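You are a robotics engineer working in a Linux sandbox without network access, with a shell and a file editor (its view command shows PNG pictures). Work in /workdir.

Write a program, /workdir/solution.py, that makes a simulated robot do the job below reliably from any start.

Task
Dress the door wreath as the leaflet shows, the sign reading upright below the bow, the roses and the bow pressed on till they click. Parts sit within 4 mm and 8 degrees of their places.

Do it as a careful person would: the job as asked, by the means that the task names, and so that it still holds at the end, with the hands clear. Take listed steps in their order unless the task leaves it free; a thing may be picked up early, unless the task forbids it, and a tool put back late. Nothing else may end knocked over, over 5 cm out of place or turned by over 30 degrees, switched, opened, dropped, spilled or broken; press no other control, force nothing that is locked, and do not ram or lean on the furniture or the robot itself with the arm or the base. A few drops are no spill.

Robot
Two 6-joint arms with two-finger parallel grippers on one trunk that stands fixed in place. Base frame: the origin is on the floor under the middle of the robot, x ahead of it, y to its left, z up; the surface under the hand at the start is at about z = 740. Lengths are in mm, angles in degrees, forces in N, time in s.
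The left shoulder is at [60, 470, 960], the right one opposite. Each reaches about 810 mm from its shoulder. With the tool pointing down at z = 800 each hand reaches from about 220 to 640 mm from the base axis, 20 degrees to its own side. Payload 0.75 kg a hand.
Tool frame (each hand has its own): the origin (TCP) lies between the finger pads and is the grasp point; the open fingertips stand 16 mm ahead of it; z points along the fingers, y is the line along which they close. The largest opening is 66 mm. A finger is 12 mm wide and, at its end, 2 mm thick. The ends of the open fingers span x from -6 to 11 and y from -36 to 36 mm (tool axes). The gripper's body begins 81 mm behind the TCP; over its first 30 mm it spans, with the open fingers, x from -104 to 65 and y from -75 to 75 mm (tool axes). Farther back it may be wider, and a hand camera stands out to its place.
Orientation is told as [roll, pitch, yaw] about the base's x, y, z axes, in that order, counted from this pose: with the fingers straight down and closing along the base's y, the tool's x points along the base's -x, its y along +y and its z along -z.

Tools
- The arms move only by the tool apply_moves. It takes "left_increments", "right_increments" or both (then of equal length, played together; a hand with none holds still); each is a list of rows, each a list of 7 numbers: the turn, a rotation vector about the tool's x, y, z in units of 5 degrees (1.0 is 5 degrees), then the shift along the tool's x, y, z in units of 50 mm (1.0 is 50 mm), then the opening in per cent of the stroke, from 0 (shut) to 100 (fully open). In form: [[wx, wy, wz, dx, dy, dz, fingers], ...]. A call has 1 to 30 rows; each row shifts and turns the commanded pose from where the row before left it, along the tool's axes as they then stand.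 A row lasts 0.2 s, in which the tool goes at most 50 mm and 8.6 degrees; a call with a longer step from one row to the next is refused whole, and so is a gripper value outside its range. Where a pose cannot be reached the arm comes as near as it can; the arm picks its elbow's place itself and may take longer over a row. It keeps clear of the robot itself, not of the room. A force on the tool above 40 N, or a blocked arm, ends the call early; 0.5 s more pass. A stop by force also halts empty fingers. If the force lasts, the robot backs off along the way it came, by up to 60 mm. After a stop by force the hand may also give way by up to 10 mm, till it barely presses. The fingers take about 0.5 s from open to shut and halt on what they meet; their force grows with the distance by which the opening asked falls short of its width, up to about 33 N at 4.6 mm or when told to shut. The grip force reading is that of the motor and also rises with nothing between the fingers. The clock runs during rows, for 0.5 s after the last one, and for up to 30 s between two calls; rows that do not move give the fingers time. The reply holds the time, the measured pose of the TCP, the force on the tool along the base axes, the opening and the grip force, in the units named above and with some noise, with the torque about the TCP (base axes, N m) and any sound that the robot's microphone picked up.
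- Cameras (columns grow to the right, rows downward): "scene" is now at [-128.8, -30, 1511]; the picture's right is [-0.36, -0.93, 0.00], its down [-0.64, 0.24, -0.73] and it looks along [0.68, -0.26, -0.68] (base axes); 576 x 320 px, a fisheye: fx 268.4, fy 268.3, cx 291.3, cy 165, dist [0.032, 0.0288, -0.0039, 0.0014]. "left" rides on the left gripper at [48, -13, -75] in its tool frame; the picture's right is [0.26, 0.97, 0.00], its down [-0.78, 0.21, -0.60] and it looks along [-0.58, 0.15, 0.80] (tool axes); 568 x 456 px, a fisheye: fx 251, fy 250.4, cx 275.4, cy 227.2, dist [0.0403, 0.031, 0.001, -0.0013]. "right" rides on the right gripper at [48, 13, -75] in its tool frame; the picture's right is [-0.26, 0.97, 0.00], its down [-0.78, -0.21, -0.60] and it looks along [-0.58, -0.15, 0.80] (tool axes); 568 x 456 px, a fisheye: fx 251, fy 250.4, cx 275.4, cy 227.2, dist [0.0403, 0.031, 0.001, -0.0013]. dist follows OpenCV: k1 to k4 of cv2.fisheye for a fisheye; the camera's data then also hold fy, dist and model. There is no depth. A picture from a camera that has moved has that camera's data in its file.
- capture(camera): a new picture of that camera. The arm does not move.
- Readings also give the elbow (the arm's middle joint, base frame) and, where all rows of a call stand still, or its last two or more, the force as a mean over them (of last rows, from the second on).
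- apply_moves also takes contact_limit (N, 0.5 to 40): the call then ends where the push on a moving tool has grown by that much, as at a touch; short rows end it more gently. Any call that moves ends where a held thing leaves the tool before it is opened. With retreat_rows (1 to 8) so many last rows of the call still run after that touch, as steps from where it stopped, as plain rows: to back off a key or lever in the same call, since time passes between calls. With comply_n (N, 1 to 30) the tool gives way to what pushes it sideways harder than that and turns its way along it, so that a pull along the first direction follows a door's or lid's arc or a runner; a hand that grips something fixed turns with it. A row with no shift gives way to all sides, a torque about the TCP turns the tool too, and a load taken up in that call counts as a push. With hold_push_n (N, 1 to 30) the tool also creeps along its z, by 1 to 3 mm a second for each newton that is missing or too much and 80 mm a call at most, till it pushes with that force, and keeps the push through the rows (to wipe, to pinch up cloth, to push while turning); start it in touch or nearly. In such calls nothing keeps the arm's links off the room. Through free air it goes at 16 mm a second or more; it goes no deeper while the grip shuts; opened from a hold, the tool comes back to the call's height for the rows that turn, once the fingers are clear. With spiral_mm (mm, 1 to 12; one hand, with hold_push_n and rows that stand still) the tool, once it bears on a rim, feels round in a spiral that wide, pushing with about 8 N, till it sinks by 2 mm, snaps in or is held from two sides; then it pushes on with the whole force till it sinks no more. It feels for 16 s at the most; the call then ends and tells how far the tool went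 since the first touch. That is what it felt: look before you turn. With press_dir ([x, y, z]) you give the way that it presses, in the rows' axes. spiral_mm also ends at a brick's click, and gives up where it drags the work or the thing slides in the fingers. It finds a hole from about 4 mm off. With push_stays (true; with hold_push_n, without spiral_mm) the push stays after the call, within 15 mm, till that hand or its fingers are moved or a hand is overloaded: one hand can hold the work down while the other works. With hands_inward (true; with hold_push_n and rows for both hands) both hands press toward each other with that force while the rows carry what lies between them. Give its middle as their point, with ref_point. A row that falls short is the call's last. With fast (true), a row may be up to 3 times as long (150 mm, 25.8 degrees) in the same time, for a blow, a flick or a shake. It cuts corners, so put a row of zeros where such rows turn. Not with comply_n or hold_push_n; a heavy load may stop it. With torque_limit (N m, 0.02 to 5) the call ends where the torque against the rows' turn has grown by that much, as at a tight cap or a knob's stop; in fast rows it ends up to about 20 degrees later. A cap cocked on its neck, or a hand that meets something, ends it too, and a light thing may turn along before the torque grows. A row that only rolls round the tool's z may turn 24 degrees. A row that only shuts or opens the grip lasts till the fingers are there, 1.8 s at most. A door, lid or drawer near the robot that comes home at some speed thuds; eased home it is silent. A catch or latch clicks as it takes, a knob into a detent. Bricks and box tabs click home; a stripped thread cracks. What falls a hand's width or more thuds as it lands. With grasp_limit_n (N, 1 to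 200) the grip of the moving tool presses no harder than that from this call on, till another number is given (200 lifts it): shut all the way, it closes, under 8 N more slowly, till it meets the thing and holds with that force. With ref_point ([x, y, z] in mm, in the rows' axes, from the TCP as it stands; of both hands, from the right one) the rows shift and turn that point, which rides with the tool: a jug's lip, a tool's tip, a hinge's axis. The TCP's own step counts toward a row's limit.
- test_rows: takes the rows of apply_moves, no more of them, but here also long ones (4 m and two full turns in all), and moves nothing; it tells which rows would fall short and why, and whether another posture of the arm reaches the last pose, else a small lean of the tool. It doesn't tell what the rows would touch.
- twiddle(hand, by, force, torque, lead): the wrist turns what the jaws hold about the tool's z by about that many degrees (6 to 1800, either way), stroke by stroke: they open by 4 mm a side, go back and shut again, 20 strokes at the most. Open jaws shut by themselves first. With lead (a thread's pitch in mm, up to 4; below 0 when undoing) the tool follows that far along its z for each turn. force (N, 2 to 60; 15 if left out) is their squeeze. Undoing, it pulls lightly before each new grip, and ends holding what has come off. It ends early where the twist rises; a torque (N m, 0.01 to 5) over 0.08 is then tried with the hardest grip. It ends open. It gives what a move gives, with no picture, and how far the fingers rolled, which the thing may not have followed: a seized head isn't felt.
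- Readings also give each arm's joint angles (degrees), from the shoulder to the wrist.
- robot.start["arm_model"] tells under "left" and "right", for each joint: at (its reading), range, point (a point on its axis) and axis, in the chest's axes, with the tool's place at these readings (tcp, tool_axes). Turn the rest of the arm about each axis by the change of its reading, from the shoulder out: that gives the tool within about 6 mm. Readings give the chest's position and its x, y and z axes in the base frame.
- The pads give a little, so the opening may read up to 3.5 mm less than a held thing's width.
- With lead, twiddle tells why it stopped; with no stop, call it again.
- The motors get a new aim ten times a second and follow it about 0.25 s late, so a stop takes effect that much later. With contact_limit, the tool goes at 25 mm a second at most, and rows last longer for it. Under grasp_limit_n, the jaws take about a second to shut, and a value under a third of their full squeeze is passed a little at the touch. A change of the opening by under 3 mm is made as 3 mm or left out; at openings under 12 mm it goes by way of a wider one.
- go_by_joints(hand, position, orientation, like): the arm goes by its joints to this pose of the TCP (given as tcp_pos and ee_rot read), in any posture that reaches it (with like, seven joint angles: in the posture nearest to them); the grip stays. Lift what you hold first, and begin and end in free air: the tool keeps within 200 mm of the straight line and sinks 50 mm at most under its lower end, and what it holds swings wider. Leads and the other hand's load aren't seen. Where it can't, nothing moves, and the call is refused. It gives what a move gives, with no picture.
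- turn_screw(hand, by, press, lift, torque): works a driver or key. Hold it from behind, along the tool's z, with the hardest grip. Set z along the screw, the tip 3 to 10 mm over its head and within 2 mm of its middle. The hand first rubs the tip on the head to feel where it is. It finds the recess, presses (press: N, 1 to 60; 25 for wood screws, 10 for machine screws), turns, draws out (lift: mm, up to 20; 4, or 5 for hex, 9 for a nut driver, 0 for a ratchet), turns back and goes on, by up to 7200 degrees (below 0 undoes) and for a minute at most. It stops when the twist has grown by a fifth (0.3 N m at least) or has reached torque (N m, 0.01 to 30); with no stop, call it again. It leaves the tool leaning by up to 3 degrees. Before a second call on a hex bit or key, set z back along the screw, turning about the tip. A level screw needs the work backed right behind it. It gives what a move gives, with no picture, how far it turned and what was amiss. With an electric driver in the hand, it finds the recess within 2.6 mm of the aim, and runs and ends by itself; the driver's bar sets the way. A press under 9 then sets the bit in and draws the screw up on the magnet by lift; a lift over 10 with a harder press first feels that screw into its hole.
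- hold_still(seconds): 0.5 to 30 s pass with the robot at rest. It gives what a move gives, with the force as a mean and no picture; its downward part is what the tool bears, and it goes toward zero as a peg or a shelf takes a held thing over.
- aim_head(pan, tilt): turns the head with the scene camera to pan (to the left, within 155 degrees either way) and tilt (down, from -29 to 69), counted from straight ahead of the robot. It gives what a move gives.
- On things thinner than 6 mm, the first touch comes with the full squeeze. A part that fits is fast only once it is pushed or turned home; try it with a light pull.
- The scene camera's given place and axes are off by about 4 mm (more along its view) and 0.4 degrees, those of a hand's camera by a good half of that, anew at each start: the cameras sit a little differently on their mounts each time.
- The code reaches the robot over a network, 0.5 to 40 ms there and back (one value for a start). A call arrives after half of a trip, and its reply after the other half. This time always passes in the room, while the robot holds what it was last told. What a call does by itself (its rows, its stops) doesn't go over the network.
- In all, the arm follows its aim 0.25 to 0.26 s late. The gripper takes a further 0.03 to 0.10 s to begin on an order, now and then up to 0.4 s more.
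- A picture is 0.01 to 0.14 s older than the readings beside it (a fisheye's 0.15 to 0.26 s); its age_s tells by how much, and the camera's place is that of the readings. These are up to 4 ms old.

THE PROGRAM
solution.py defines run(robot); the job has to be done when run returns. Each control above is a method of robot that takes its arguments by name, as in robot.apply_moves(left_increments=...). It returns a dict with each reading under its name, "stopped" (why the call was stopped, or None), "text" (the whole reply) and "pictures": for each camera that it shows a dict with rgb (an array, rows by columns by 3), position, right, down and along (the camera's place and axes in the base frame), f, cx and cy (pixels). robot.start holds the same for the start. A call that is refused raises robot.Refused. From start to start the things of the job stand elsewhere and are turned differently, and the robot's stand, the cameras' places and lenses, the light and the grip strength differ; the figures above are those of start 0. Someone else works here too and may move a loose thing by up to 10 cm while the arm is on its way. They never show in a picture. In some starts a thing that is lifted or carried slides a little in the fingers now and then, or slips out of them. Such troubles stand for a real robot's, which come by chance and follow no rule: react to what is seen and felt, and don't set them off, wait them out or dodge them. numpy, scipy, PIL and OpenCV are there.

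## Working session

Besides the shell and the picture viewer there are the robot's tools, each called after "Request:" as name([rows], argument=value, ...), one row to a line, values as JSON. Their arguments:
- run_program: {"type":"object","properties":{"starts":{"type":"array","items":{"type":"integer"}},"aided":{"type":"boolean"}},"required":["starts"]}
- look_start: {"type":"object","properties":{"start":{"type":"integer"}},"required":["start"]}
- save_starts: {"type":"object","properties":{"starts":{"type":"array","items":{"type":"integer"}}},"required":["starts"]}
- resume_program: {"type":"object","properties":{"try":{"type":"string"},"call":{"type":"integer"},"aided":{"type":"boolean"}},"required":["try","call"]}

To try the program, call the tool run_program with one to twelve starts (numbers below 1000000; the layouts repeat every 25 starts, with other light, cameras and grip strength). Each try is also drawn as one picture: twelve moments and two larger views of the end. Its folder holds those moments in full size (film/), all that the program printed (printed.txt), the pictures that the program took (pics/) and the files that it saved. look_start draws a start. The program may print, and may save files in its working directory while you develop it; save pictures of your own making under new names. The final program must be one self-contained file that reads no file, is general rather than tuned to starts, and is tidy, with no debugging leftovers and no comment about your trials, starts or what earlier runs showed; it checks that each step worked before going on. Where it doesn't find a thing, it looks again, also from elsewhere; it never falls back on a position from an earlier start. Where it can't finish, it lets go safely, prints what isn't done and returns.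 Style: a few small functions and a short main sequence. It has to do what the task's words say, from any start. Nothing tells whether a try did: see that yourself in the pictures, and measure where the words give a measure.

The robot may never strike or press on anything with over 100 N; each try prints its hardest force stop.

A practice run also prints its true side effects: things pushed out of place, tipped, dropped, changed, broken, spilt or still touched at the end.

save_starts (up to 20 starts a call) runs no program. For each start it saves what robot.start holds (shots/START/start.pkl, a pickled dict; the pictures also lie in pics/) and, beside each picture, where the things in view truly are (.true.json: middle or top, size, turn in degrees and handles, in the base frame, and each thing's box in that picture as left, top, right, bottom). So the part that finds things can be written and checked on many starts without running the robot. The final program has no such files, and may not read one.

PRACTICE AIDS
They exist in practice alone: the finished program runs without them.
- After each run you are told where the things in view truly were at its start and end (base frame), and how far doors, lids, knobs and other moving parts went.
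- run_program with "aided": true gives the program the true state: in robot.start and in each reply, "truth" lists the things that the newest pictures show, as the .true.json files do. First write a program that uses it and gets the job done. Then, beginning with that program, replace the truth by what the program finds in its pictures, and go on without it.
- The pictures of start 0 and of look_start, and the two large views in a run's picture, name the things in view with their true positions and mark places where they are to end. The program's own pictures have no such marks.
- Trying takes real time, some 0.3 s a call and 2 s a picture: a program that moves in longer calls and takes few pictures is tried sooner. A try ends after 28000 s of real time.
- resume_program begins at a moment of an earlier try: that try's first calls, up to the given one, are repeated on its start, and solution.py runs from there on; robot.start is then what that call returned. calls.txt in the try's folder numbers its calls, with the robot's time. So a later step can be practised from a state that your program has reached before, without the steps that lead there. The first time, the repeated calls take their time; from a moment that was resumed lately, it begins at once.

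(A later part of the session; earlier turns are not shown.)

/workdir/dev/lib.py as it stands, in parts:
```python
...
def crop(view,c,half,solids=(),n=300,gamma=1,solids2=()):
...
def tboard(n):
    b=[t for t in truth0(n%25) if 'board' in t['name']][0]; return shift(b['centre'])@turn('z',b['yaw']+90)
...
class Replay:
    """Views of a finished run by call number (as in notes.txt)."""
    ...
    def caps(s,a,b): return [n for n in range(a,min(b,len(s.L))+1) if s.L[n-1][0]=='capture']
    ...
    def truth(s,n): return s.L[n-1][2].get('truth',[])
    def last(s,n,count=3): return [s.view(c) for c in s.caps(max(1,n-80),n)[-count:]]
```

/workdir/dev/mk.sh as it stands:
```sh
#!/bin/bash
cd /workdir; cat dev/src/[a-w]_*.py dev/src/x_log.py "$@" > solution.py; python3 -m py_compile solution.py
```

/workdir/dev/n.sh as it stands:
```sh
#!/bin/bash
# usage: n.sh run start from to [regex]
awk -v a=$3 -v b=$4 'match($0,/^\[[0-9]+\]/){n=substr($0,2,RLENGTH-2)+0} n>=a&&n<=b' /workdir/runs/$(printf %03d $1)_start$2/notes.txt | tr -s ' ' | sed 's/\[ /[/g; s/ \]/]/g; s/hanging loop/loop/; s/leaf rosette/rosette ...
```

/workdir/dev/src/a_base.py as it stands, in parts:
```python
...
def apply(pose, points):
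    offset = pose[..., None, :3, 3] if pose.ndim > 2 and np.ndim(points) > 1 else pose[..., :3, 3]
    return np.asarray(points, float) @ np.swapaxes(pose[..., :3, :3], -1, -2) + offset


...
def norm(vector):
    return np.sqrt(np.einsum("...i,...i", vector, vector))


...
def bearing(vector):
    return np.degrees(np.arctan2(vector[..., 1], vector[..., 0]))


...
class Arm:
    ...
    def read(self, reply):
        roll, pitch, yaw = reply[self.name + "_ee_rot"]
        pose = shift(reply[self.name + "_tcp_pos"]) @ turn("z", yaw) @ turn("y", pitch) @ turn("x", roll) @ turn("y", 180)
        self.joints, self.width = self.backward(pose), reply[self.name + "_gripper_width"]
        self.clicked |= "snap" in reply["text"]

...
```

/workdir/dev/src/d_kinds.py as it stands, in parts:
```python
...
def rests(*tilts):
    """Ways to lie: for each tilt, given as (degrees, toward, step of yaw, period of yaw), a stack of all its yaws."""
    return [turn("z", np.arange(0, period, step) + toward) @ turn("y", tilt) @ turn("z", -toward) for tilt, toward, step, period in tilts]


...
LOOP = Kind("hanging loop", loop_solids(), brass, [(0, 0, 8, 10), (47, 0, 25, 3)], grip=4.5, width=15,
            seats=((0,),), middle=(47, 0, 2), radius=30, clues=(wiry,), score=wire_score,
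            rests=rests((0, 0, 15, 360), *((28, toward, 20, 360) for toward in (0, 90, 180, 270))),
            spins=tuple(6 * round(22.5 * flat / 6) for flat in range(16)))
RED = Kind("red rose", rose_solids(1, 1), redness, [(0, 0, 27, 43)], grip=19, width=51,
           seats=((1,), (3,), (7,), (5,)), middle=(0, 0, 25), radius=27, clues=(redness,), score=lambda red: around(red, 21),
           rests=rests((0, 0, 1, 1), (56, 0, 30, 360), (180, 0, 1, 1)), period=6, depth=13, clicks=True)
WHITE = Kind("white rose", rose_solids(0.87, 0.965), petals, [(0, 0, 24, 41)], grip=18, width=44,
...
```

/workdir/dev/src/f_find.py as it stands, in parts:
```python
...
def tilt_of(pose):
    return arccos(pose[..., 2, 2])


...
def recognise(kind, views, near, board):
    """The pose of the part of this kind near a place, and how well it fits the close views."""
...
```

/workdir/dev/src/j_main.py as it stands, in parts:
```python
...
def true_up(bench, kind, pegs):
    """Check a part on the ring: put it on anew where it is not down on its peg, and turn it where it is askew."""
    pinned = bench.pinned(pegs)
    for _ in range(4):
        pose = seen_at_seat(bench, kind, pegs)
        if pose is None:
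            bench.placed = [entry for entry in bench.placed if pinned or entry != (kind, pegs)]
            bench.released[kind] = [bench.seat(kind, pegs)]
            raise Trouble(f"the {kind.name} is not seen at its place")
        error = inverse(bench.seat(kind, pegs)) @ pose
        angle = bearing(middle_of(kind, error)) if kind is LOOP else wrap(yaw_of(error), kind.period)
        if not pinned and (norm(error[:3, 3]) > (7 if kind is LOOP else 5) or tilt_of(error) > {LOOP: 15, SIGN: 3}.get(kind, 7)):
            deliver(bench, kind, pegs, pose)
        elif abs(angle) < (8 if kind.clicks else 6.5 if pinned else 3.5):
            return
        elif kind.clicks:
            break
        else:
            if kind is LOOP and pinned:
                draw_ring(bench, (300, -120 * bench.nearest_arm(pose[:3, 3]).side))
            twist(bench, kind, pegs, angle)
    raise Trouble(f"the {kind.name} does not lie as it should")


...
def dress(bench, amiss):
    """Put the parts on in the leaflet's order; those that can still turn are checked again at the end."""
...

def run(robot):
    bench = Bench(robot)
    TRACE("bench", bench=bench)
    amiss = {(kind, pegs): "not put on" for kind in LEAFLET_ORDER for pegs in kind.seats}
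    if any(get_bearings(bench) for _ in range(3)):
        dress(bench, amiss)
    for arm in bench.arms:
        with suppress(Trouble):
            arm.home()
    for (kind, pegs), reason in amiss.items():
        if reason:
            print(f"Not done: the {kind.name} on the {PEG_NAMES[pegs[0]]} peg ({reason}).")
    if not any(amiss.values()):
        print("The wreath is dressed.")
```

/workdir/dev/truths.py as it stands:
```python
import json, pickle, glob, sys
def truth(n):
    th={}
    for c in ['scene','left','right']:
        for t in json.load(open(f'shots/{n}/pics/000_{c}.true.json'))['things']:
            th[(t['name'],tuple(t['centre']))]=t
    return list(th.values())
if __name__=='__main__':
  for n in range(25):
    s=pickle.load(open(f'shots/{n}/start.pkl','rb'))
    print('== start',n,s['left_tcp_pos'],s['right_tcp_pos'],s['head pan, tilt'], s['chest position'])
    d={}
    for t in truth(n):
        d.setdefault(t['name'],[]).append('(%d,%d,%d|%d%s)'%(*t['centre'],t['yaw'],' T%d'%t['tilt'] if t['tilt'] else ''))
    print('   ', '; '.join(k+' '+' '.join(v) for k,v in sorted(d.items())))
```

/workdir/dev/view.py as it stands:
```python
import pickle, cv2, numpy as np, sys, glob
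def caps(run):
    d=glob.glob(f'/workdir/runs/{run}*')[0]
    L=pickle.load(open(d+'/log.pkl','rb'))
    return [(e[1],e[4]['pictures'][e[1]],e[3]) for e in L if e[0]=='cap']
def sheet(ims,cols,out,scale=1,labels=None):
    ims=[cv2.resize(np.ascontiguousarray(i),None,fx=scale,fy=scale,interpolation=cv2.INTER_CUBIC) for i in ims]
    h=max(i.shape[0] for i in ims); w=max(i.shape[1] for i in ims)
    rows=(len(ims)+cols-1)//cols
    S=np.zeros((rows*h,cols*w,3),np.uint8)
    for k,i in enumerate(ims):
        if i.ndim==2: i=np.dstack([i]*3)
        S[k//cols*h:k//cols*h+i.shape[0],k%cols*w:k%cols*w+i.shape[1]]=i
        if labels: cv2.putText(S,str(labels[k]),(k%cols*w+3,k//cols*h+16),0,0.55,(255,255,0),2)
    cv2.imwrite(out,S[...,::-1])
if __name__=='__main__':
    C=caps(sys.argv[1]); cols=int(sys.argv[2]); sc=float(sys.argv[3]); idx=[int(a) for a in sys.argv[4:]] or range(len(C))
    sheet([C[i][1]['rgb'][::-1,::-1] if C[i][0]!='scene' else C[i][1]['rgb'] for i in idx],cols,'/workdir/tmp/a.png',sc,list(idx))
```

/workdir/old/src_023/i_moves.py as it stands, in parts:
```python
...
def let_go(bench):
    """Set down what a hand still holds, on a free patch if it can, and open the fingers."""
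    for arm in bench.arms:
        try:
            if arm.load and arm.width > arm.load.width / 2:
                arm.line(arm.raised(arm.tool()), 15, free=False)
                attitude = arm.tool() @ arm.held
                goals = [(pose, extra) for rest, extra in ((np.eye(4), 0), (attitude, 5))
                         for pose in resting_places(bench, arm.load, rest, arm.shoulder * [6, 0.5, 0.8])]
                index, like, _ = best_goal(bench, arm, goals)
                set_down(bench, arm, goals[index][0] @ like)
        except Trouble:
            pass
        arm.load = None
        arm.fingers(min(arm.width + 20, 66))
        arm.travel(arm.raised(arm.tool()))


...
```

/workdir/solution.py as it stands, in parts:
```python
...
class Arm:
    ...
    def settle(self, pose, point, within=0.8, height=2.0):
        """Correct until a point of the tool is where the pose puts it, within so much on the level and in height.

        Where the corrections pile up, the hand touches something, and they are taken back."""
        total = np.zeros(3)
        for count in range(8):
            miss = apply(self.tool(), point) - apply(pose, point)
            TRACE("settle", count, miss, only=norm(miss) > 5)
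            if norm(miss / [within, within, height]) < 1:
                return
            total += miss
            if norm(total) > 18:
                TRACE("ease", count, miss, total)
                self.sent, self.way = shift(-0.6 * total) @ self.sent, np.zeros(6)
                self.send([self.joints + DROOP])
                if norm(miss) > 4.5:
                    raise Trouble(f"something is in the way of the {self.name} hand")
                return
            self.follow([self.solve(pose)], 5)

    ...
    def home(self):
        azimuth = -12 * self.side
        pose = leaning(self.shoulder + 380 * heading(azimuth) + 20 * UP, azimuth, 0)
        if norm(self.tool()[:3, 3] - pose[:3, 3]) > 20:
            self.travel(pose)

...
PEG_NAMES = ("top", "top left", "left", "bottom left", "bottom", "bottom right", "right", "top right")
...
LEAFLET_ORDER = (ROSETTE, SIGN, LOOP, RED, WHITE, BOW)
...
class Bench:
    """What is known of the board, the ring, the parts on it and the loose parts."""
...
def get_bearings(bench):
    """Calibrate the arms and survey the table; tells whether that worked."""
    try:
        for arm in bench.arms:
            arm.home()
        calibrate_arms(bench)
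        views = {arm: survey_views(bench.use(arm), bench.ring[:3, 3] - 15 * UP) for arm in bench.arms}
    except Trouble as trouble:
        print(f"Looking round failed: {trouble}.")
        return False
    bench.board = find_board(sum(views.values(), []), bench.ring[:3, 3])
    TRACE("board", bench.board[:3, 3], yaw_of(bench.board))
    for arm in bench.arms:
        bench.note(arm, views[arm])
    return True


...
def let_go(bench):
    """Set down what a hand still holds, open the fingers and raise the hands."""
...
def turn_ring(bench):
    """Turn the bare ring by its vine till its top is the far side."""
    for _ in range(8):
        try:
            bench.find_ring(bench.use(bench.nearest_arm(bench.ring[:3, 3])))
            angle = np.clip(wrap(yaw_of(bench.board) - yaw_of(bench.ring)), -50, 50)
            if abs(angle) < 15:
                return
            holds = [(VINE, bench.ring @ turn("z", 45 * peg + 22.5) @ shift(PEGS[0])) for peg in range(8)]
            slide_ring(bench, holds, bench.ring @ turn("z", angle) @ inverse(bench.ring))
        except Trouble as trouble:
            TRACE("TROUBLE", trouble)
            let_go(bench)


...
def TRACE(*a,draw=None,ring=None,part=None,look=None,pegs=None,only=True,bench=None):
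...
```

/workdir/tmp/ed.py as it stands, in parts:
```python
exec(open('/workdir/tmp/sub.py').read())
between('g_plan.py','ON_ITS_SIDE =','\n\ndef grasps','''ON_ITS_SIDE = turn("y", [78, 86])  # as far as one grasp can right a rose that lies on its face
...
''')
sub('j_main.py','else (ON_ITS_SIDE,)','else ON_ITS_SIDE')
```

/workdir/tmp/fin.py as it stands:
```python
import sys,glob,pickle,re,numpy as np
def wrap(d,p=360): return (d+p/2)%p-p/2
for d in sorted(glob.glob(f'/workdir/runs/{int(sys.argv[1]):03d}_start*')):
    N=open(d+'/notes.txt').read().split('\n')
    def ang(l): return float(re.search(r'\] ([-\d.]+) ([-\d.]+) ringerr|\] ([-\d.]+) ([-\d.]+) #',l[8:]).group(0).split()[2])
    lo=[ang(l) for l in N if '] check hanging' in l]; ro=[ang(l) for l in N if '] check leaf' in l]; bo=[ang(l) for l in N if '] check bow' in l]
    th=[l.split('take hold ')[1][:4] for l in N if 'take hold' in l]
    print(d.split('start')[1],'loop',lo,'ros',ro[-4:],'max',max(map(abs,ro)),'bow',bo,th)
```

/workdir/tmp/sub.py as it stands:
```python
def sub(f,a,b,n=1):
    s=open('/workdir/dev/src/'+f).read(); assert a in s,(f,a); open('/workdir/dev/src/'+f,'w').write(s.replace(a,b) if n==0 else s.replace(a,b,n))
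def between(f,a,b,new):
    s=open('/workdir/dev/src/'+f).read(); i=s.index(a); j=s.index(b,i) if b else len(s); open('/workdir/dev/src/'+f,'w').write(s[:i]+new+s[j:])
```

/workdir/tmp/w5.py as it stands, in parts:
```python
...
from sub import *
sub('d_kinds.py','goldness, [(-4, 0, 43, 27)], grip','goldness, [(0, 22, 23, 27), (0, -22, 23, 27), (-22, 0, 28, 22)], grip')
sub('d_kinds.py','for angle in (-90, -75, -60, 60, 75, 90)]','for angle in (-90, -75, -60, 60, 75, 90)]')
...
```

```bash
cd /workdir; W=170 dev/n.sh 49 39 880 1060 | head -70; python3 tmp/fin.py 49; ls tmp | head -80
```

```text
[882] ring 0.55 [415.8 33.2 774.7] 0.3 [-0.2 0.3 -0.3] ringerr [-0.2 -0.8] -0.7 #126
[882] check rosette 0.52 [0.2 -0 -0.1] 0.4 0.5 ringerr [-0.2 -0.8] -0.7 parterr [-0.1 0.2 0] T 0 yaw 0 #129
[882] plan red rose 1 None inf
[882] plan red rose 73 left 14.3
[882] plan red rose 145 left 13.5
[889] last look red rose 0.56 [-0.1 0.7 0.6] parterr [-1.9 -1.3 44.3] T 180 yaw -1 #130
[894] grab red rose 51.5 [1.2 0 0.7] [30.9 54 71.2 -37.3 77.5 -38.4]
[897] in_hand red rose 0.57 [-0.7 -0.4 -1.2] [-0.8 -0.1 -0.7] #131
[897] goal 136 5.4
[902] in_hand red rose 0.59 [-0.7 -0.3 -1.2] [-0.7 -0.1 -0.5] #132
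[925] inspect red rose 0.44 [440.5 283.8 749.5] 37 -178 parterr [19.5 -10.2 6.5] T 90 yaw 0 #135
[940] ring 0.55 [415.7 33.2 774.8] 0.3 [-0.1 0 0.1] ringerr [-0.3 -0.8] -0.7 #136
[940] check rosette 0.52 [0.2 0 0] 0.4 0.5 ringerr [-0.3 -0.8] -0.7 parterr [-0.1 0.3 0.3] T 0 yaw 0 #139
[940] plan red rose 1 left 2.1
[947] last look red rose 0.3 [-0.4 0.2 -0.1] parterr [19.2 -10 6.4] T 90 yaw 0 #140
[950] grab red rose 50.8 [-0.5 0 -1.8] [29.5 27.4 110.4 -3.5 39.3 -145.7]
[953] in_hand red rose 0.3 [-1.1 1.3 -0.1] [-1.4 -0.2 0.7] #141
[953] goal 0 0.7
[957] in_hand red rose 0.32 [-1.1 1.2 -0.2] [-1.3 -0.2 0.6] #142
[957] ring 0.59 [415.6 31.8 774] 0.1 [-0.1 -1.3 -0.8] ringerr [-0.4 -2.2] -0.9 #143
[960] in_hand red rose 0.31 [-1.1 1.2 -0.2] [-1.4 -0.2 0.7] #144
[960] ring 0.59 [415.4 32 774.1] 0.1 [-0.2 0.2 0.1] ringerr [-0.6 -2] -0.9 #145
[963] hover [0 -0.1 13.7] [39 30 100 44 52 -109]
[964] sink 1.91
[964] seek False [-0.7 -0.2 1.9]
[965] press 13 False [-0.3 -0.4 1.2]
[966] press 18 False [0.1 -0.1 0.9]
[967] press 23 False [0.7 0.7 0.6]
[968] press 28 False [1.7 1.1 0.1]
[974] in_hand red rose 0.31 [-1.3 0.8 -0.2] [-0.9 -0.2 0.4] #146
[974] ring 0.6 [415.4 31.7 773.7] 0.2 [0 -0.3 -0.3] ringerr [-0.6 -2.3] -0.8 #147
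[977] in_hand red rose 0.29 [-1.4 0.7 -0.2] [-0.8 -0.2 0.4] #148
[977] ring 0.59 [415.2 32 774.1] 0.1 [-0.2 0.3 0.4] ringerr [-0.8 -2] -0.9 #149
[980] hover [-0.4 0.1 13.4] [39 29 101 44 52 -109]
[981] sink 1.32
[981] seek False [0.9 -0.2 1.3]
[982] press 13 False [1.2 -0.2 0.5]
[983] press 18 False [2 0.2 0.1]
[984] press 23 False [2.4 0.4 -0.3]
[985] press 28 False [3.2 1.1 -0.7]
[991] in_hand red rose 0.29 [-1.6 1.5 -0.3] [-1.7 -0.2 1.3] #150
[991] ring 0.59 [415.1 31.8 773.8] 0.2 [-0.1 -0.2 -0.3] ringerr [-0.9 -2.2] -0.8 #151
[994] in_hand red rose 0.3 [-1.5 1.5 -0.3] [-1.9 -0.2 1.3] #152
[994] ring 0.58 [415.2 31.9 774] 0.2 [0.1 0 0.2] ringerr [-0.8 -2.1] -0.8 #153
[1000] hover [-0.4 0.4 13.2] [39 30 100 44 53 -108]
[1001] sink 2.68
[1001] seek False [-1.1 -0.6 2.7]
[1002] press 13 False [-0.9 -1.3 2.2]
[1003] press 18 False [-0.9 -1.8 2]
[1004] press 23 False [-1.1 -2.8 1.5]
[1005] press 28 False [-2.4 -5.1 -0.7]
[1007] TROUBLE the red rose would not go onto its peg
[1011] put back 3 0.8 [509.7 292 749]
[1015] in_hand red rose 0.28 [-1.3 1.1 -0.3] [-1.4 -0.2 0.9] #154
[1029] reach red rose (3,) right [0.4895171230093835, 0.3444342238412842]
[1048] ring 0.58 [415.5 33.6 774.7] 0.2 [0.3 1.7 0.7] ringerr [-0.5 -0.4] 0.2 #155
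[1048] note right [('red', 579, -444, 0.98), ('red', 327, -330, 0.97), ('bow', 657, -351, 0.98), ('whi', 417, -420, 0.88), ('whi', 372, -219, 0.84), ('whi', 531, -153, 0.
29 loop [6.0, -2.0, -1.5, -0.5, -2.3, -1.0] ros [0.5, -1.6, 1.1, 0.3] max 1.6 bow [-1.5] ['peg ', 'peg ', 'hang']
31 loop [-0.0, -0.8, 0.5] ros [-0.7, -0.2, 0.7, -0.1] max 1.0 bow [0.2] ['peg ', 'peg ']
32 loop [-3.8, 1.7, 2.8, 2.6, 2.5] ros [0.9, 0.1, -0.1, 0.2] max 1.0 bow [0.4] ['peg ', 'hang', 'whit']
33 loop [1.3, 1.8, 1.2, 1.0] ros [-0.1, -0.8, 0.7, 2.4] max 5.7 bow [0.1] ['peg ', 'leaf']
34 loop [-22.5, -0.2, 1.6, 0.2] ros [0.8, 0.5, -0.1, 0.5] max 1.4 bow [1.1] ['peg ', 'peg ', 'peg ', 'hang']
35 loop [0.2, 2.7, 5.5] ros [-2.1, -0.0, -0.2, 0.2] max 7.5 bow [-3.3] ['peg ', 'leaf']
36 loop [2.1, 1.4, 1.7, 0.7] ros [1.5, -1.4, 0.8, -2.5] max 11.0 bow [0.3] ['peg ', 'leaf', 'leaf']
38 loop [-0.8, 0.0, 0.5] ros [-0.8, -0.7, -1.0, 0.7] max 1.4 bow [1.1] ['peg ']
39 loop [-1.1, -8.1, 4.3, 1.8, 1.4] ros [0.6, -0.6, -0.9, -2.0] max 2.0 bow [1.2] ['peg ', 'hang', 'hang']
40 loop [-0.6, -1.9, 8.2, 7.6, 3.6] ros [-1.6, 0.3, 2.2, 1.2] max 4.5 bow [0.1] ['peg ', 'peg ', 'leaf', 'hang']
42 loop [-6.3, 2.3, 1.9, 3.5] ros [-0.8, 1.1, 0.1, -1.2] max 1.2 bow [1.8] ['peg ', 'peg ', 'hang']
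43 loop [-0.2, 2.3, 2.3, 3.1] ros [0.2, 0.3, 0.1, 0.2] max 0.9 bow [0.8] ['peg ', 'peg ']
C_bow.pkl
C_han.pkl
C_lea.pkl
C_red.pkl
C_sig.pkl
C_whi.pkl
G.pkl
H0.pkl
H13.pkl
H16.pkl
H21.pkl
H3.pkl
H5.pkl
H8.pkl
L1.pkl
R.pkl
a.png
a25.py
aimdata.pkl
aimdata.py
aimeval.py
aimeval2.py
aimeval3.py
aimv.py
b.png
bias.py
bows.pkl
c1.py
cal1.pkl
det.py
drift.py
ds.py
ed.py
ed1.py
ed27.py
ed28.py
ed29.py
f1.py
f2.py
f3.py
f4.py
fin.py
fl.py
fp.pkl
fp1.py
fp2.py
h0.py
h1.py
h10.py
h2.py
h3.py
h4.py
h5.py
h6.py
h7.py
h8.py
h9.py
hl.py
insp.py
l1.py
l2.py
l3.py
l4.py
l5.py
l6.py
leaflet.png
m2.py
mkC.py
models.py
o1
o1.txt
o2
o3
p1.py
p2.py
p3.py
p4.py
p5.py
pert.py
r1.py
```

```bash
cd /workdir; cat dev/lib.py; cat tmp/f3.py; cat tmp/sub.py; cat tmp/insp.py; cat tmp/mkC.py
```

```text
import sys, glob, pickle, time
sys.path.insert(0,'/workdir/dev')
for f in sorted(glob.glob('/workdir/dev/src/[a-w]_*.py')): exec(compile(open(f).read(),f,'exec'))
TRACE=lambda *a,**k:None
from view import sheet
from truths import truth as truth0
np.set_printoptions(precision=2,suppress=True,linewidth=220)
class Rb:
    def __init__(s,start): s.start=start
def shot(n): return pickle.load(open(f'/workdir/shots/{n}/start.pkl','rb'))
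def rgb(v): return (np.clip(v.colour,0,1)*255).astype(np.uint8)
def crop(view,c,half,solids=(),n=300,gamma=1,solids2=()):
    eye=view.pose[:3,3]; d=np.asarray(c,float)-eye; D=norm(d); d/=D
    r=np.cross(d,[0,0,1.]); r/=norm(r); u=np.cross(r,d); a=np.linspace(-half,half,n)
    uv=view.project(c+a[None,:,None]*r-a[:,None,None]*u).astype(np.float32)
    im=cv2.remap(rgb(view),uv,None,cv2.INTER_CUBIC)
    if gamma!=1: im=(255*(im/255.)**gamma).astype(np.uint8)
    for S,col in((solids,(0,255,255)),(solids2,(255,0,255))):
      if len(S):
        P,N,_=outline(view.project,S,3.0); ok=sample(view.clear,view.project(P))[0]>.9; Q=P-eye; Q=Q*(D/(Q@d))[:,None]
        for x,y,o in zip(Q@r,Q@u,ok): cv2.circle(im,(int(round((x+half)/(2*half)*(n-1))),int(round((half-y)/(2*half)*(n-1)))),1 if o else 0,col,-1)
    return im
def mkview(im,pose,focus,centre,dist,hand=None):
    v=View(dict(rgb=im,f=focus[0],fy=focus[1],cx=centre[0],cy=centre[1],dist=list(dist),position=pose[:3,3],right=pose[:3,0],down=pose[:3,1],along=pose[:3,2]))
    if hand is not None: v.name,v.tool=hand[:2]; v.hide(v.tool,finger_solids(hand[2]),6)
    return v
def data(n,tag='020'):
    o=pickle.load(open(f'/workdir/runs/{tag}_start{n}/views.pkl','rb'))
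    return dict(scene=mkview(*o['scene'][0]),truth=o['scene'][1],survey=[mkview(*p) for p,_ in o['survey']],close=[(t,[mkview(*p) for p,_ in V],[x for _,x in V]) for t,V in o['close']])
def runlog(tag): return pickle.load(open(glob.glob(f'/workdir/runs/{tag}')[0]+'/log.pkl','rb'))
def u8(x): return (np.clip(x,0,1)*255).astype(np.uint8)
KN={'red rose head':RED,'white rose head':WHITE,'leaf rosette':ROSETTE,'gold bow':BOW,'hanging loop':LOOP,'welcome sign':SIGN}
def tpose(t):
    k=KN[t['name']]; off={BOW:[12,0,0],LOOP:[-31.5,0,0],ROSETTE:[0,4.2,0]}.get(k,[0,0,0]); z=t['foot_top_z'][0]
    if k is LOOP and z in(748,739): z+=1
    return shift([*t['centre'][:2],z])@turn('z',t['yaw']+90)@shift(off)
def data2(n,tag='021'):
    o=pickle.load(open(f'/workdir/runs/{tag}_start{n}/views.pkl','rb'))
    T={}
    for a,V in o['survey'].items():
        for p,tr in V:
            for t in tr: T[t['name'],tuple(t['centre'])]=t
    return dict(scene=mkview(*o['scene'][0]),truth=list(T.values()),survey={a:[mkview(*p) for p,_ in V] for a,V in o['survey'].items()},close=[(t,V) for t,V in o['close']],cal=o['cal'],start=o['start'])
def tboard(n):
    b=[t for t in truth0(n%25) if 'board' in t['name']][0]; return shift(b['centre'])@turn('z',b['yaw']+90)
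import json, os
class Replay:
    """Views of a finished run by call number (as in notes.txt)."""
    def __init__(s,run,start):
        s.d=glob.glob(f'/workdir/runs/{run:03d}_start{start}')[0]; s.L=pickle.load(open(s.d+'/log.pkl','rb'))
        F=sorted((f for f in glob.glob(s.d+'/pics/*.png') if '/000_' not in f),key=lambda f:int(os.path.basename(f).split('_')[0]))
        s.files=dict(zip(s.caps(1,99999),F))
        s.arms={a:Arm(Rb(shot(0)),a) for a in('left','right')}
        if os.path.exists(s.d+'/cal.pkl'):
            for a,(e,b,m) in pickle.load(open(s.d+'/cal.pkl','rb')).items(): s.arms[a].errors,s.arms[a].base,s.arms[a].mount=e,b,m
        else:
            for h in pickle.load(open(s.d+'/hand.pkl','rb')): s.arms[h['hand'][0][0][5][0]].errors=h['errors']
            for a,arm in s.arms.items():
                n=[n for n in s.caps(1,200) if s.L[n-1][1]['camera']==a][0]; arm.read(s.L[n-2][2]); arm.mount=inverse(arm.forward(arm.joints))@camera_pose(s.pic(n,a))
    def pic(s,n,a):
        f=s.files[n][:-4]; p=json.load(open(f+'.json')); p['rgb']=cv2.imread(f+'.png')[...,::-1]; return p
    def caps(s,a,b): return [n for n in range(a,min(b,len(s.L))+1) if s.L[n-1][0]=='capture']
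    def view(s,n):
        a=s.L[n-1][1]['camera']
        if a=='scene': return View(s.pic(n,a))
        s.arms[a].read(s.L[n-2][2]); return View(s.pic(n,a),s.arms[a])
    def truth(s,n): return s.L[n-1][2].get('truth',[])
    def last(s,n,count=3): return [s.view(c) for c in s.caps(max(1,n-80),n)[-count:]]
exec(open('/workdir/dev/lib.py').read())
if len(sys.argv)>2: exec(open(sys.argv[2]).read())
ims=[]; lab=[]; rng=np.random.default_rng(0)
for nm in sys.argv[1].split(','):
  r=[]
  for n,t,V in pickle.load(open(f'tmp/C_{nm}.pkl','rb')):
    k=KN[t['name']]; V=[mkview(*p) for p in V]
    P=tpose(t); near=apply(P,k.middle) if t['tilt']<5 else np.array(t['centre'],float); near=near+rng.normal(0,7,3); near[2]=BOARD+k.middle[2]-2
    t0=time.time(); Q,s=recognise(k,V,near,tboard(int(n.split("_")[1]))); dt=time.time()-t0
    e=Q[:3,3]-P[:3,3]; dy=wrap(yaw_of(Q)-yaw_of(P),{ROSETTE:72,RED:1e-3,WHITE:1e-3,SIGN:180}.get(k,360))
    bad=abs(tilt_of(Q)-t['tilt'])>(6 if t['tilt']>5 else 4) or t['tilt']<5 and (norm(e)>11 or abs(dy)>4)
    r.append((norm(e) if t['tilt']<5 else np.nan,s,dt))
    if bad or t['tilt']>5 or s<.36:
        print(n,k.name,'BAD' if bad else '',t['tilt'],round(tilt_of(Q)),e.round(1),round(dy),round(s,2))
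        if bad or s<.36:
          for v in V[:3:2]: ims.append(crop(v,apply(Q,k.middle),125 if k is SIGN else 55,[apply(Q,s) for s in k.solids],220)); lab.append(f'{n} {s:.2f} T{t["tilt"]}')
  r=np.array(r); print(k.name,len(r),'err med/max',np.nanmedian(r[:,0]).round(1),np.nanmax(r[:,0]).round(1),'score min/10%/med',np.percentile(r[:,1],[0,10,50]).round(2),'time',r[:,2].mean().round(1))
if ims: sheet(ims[:48],8,'tmp/a.png',1,lab)
def sub(f,a,b,n=1):
    s=open('/workdir/dev/src/'+f).read(); assert a in s,(f,a); open('/workdir/dev/src/'+f,'w').write(s.replace(a,b) if n==0 else s.replace(a,b,n))
def between(f,a,b,new):
    s=open('/workdir/dev/src/'+f).read(); i=s.index(a); j=s.index(b,i) if b else len(s); open('/workdir/dev/src/'+f,'w').write(s[:i]+new+s[j:])
import glob,re,sys,numpy as np
D={}
for d in sorted(sum([glob.glob(f'/workdir/runs/{int(r):03d}_start*') for r in sys.argv[1:]],[])):
    for l in open(d+'/notes.txt'):
        m=re.match(r'\[(\d+)\] (inspect|last look|check) (\w+) \w* ?([-\d.]+) .*parterr \[([^\]]*)\]',l)
        if m:
            e=np.linalg.norm(np.array(m[5].split(),float)[:2]); D.setdefault((m[2],m[3],e<18),[]).append(float(m[4]))
for k in sorted(D): v=np.sort(D[k]); print(k,len(v),v[:6] if k[2] else v[-6:],np.median(v))
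exec(open('/workdir/dev/lib.py').read())
import re
def pk(v): return (rgb0(v),v.pose,v.focus,v.centre,v.dist,('',v.tool,v.w))
OUT=[]
for n in range(12):
    for t,V in data2(n)['close']:
        tt=[x for _,x in V if x]
        if tt and norm(np.subtract(tt[0]['centre'],tt[-1]['centre']))<1 and norm(np.subtract(tt[0]['centre'],t['centre']))<25: OUT.append((f'21_{n}',tt[0],[p for p,_ in V]))
for n in(13,16,22,24):
    o=pickle.load(open(f'/workdir/runs/020_start{n}/views.pkl','rb'))
    for t,V in o['close']:
        if V and V[-1][1] and norm(np.subtract(V[-1][1]['centre'],t['centre']))<2: OUT.append((f'20_{n}',t,[p for p,_ in V]))
KK={k.name:k for k in LEAFLET_ORDER}
for n in(0,3,5,8,13,16,21):
    R=Replay(23,n)
    for l in open(R.d+'/notes.txt'):
        m=re.match(r'\[(\d+)\] inspect ([a-z ]+) [\d.]+ \[ *([-\d.]+) +([-\d.]+)',l)
        if m:
            c=int(m[1]); k=KK[m[2]]; caps=R.caps(c-20,c)[-3:]; T=[t for t in R.truth(caps[-1]) if KN.get(t['name']) is k]
            if not T: continue
            t=min(T,key=lambda t:norm(np.subtract(t['centre'][:2],[float(m[3]),float(m[4])]))); V=[]
            for q in caps:
                v=R.view(q); a=R.L[q-1][1]['camera']; V.append((R.pic(q,a)['rgb'].copy(),v.pose,v.focus,v.centre,v.dist,(a,v.tool,R.arms[a].width)))
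            OUT.append((f'23_{n}',t,V))
for k in LEAFLET_ORDER:
    S=[o for o in OUT if KN[o[1]['name']] is k]; print(k.name,len(S)); pickle.dump(S,open(f'tmp/C_{k.name[:3]}.pkl','wb'))
```

```bash
cd /workdir; cat > tmp/r90.py <<'E'
exec(open('/workdir/dev/lib.py').read())
R=Replay(49,39); V=R.last(925); T=[t for t in R.truth(R.caps(900,925)[-1]) if 'red' in t['name']]
t=min(T,key=lambda t:norm(np.subtract(t['centre'][:2],[440,284]))); print(t)
ims=[]
for rs in (RED.rests, rests((0,0,1,1),(56,0,30,360),(90,0,30,360),(180,0,1,1))):
    k=replace(RED,rests=rs); t0=time.time()
    Q,s=recognise(k,V,np.array(t['centre'],float),tboard(39)); print(Q[:3,3],tilt_of(Q),bearing(Q[:3,2]),s,time.time()-t0)
    ims+=[crop(v,apply(Q,k.middle),55,[apply(Q,s) for s in k.solids],260) for v in V]
sheet(ims,3,'tmp/a.png',1,['']*6)
E
python3 tmp/r90.py
```

```text
{'name': 'red rose head', 'centre': [421.0, 294.0, 776.0], 'size': [54.0, 54.0, 43.0], 'yaw': -4.0, 'tilt': 90, 'foot_top_z': [743.0, 809.0]}
[437.85 287.46 749.8 ] 34.37078345758651 -162.3350406051815 0.42923183692891087 0.9534587860107422
[423.18 314.47 775.3 ] 88.09486723380604 -94.72520966626945 0.5525807425325533 1.5853655338287354
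```

View /workdir/tmp/a.png

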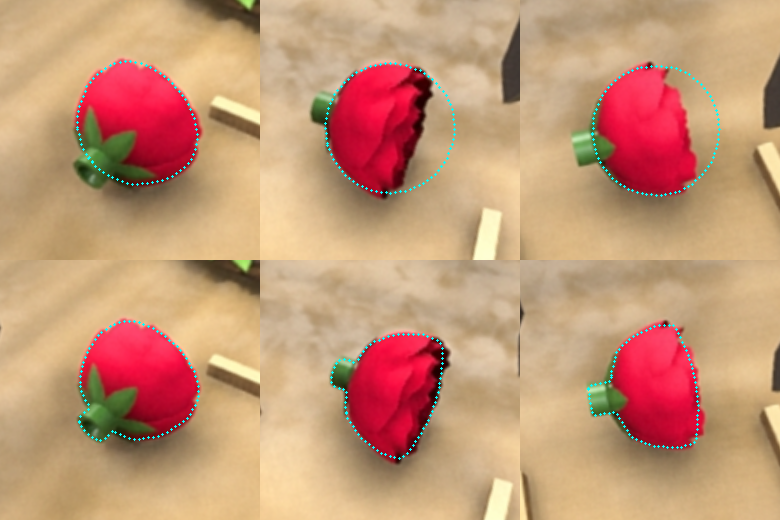

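```bash
cd /workdir; cat > tmp/e50.py <<'E'
exec(open('/workdir/tmp/sub.py').read())
sub('d_kinds.py','rests=rests((0, 0, 1, 1), (56, 0, 30, 360), (180, 0, 1, 1)), period=6, depth=13, clicks=True)',
 'rests=rests((0, 0, 1, 1), (56, 0, 30, 360), (90, 0, 30, 360), (180, 0, 1, 1)), period=6, depth=13, clicks=True)')
sub('j_main.py','elif abs(angle) < (8 if kind.clicks else 6.5 if pinned else 3.5):','elif abs(angle) < (8 if kind.clicks else 3.5 if not pinned else 5 if kind is LOOP else 6.5):')
E
python3 tmp/e50.py; python3 tmp/f3.py red,whi
```

```text
21_2 red rose  56 54 [ 0.2 17.  25.8] 0 0.53
21_5 red rose  54 49 [-1.1 16.2 24.6] 0 0.57
21_6 red rose  54 57 [-0.4 18.  27.5] 0 0.54
21_11 red rose  52 52 [18.   0.4 26.3] 0 0.59
20_13 red rose  53 52 [ 3.3 16.2 26.2] 0 0.55
20_22 red rose  59 58 [-0.  18.4 31.2] 0 0.52
23_13 red rose  53 53 [-3.7 20.  26.3] 0 0.56
red rose 47 err med/max 2.3 8.7 score min/10%/med [0.52 0.56 0.66] time 1.6
20_22 white rose  61 57 [17.  -7.2 24.8] 0 0.46
white rose 73 err med/max 3.1 8.9 score min/10%/med [0.41 0.45 0.51] time 1.9
```

```bash
cd /workdir; cat > dev/final.py <<'E'
import glob,re,sys
s=''.join(open(f).read() for f in sorted(glob.glob('/workdir/dev/src/[a-w]_*.py')))
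s=re.sub(r'except Trouble as trouble:\n +TRACE\("TROUBLE", trouble\)\n( +let_go)',r'except Trouble:\n\1',s)
s=re.sub(r'^ *TRACE\(.*\n','',s,flags=re.M)
s=s.replace('for count in range(8):\n            miss','for _ in range(8):\n            miss')
s=s.rstrip('\n')+'\n'
assert 'TRACE' not in s
open(sys.argv[1] if len(sys.argv)>1 else '/workdir/solution.py','w').write(s)
E
python3 dev/final.py tmp/final.py; python3 tmp/undef.py tmp/final.py; wc tmp/final.py; awk 'length>135' tmp/final.py | wc -l;  awk 'length>120' tmp/final.py | wc -l; python3 -m pyflakes tmp/final.py; python3 -m pycodestyle --max-line-length=140 tmp/final.py | head; cat tmp/undef.py
```

```text
unused ['run']
 1680 10921 82374 tmp/final.py
4
66
import ast,sys,builtins,symtable
src=open(sys.argv[1]).read(); top=symtable.symtable(src,'s','exec'); G={s.get_name() for s in top.get_symbols() if s.is_assigned() or s.is_imported() or s.is_namespace()}|set(dir(builtins)); used=set()
def walk(t):
    for s in t.get_symbols():
        if s.is_referenced() and (s.is_global() or t is top):
            used.add(s.get_name())
            if s.get_name() not in G: print('undefined',s.get_name(),'in',t.get_name())
    for c in t.get_children(): walk(c)
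walk(top); print('unused',sorted(G-used-set(dir(builtins))))
python3.13: No module named pyflakes
python3.13: No module named pycodestyle
```

```bash
cd /workdir; cat > tmp/e51.py <<'E'
exec(open('/workdir/tmp/sub.py').read())
between('j_main.py','def run(robot):',None,'''def report(amiss):
    for (kind, pegs), reason in amiss.items():
        if reason:
            print(f"Not done: the {kind.name} on the {PEG_NAMES[pegs[0]]} peg ({reason}).")
    if not any(amiss.values()):
        print("The wreath is dressed.")


def run(robot):
    bench = Bench(robot)
    TRACE("bench", bench=bench)
    amiss = {(kind, pegs): "not put on" for kind in LEAFLET_ORDER for pegs in kind.seats}
    try:
        if any(get_bearings(bench) for _ in range(3)):
            dress(bench, amiss)
    except (ValueError, cv2.error, robot.Refused) as error:
        TRACE("TROUBLE", traceback.format_exc())
        print(f"The work had to stop: {error}")
        let_go(bench)
    for arm in bench.arms:
        with suppress(Trouble):
            arm.home()
    report(amiss)


''')
E
python3 tmp/e51.py; dev/mk.sh; python3 tmp/undef.py solution.py; cp -r dev/src old/src_050
```

```text
unused []
```

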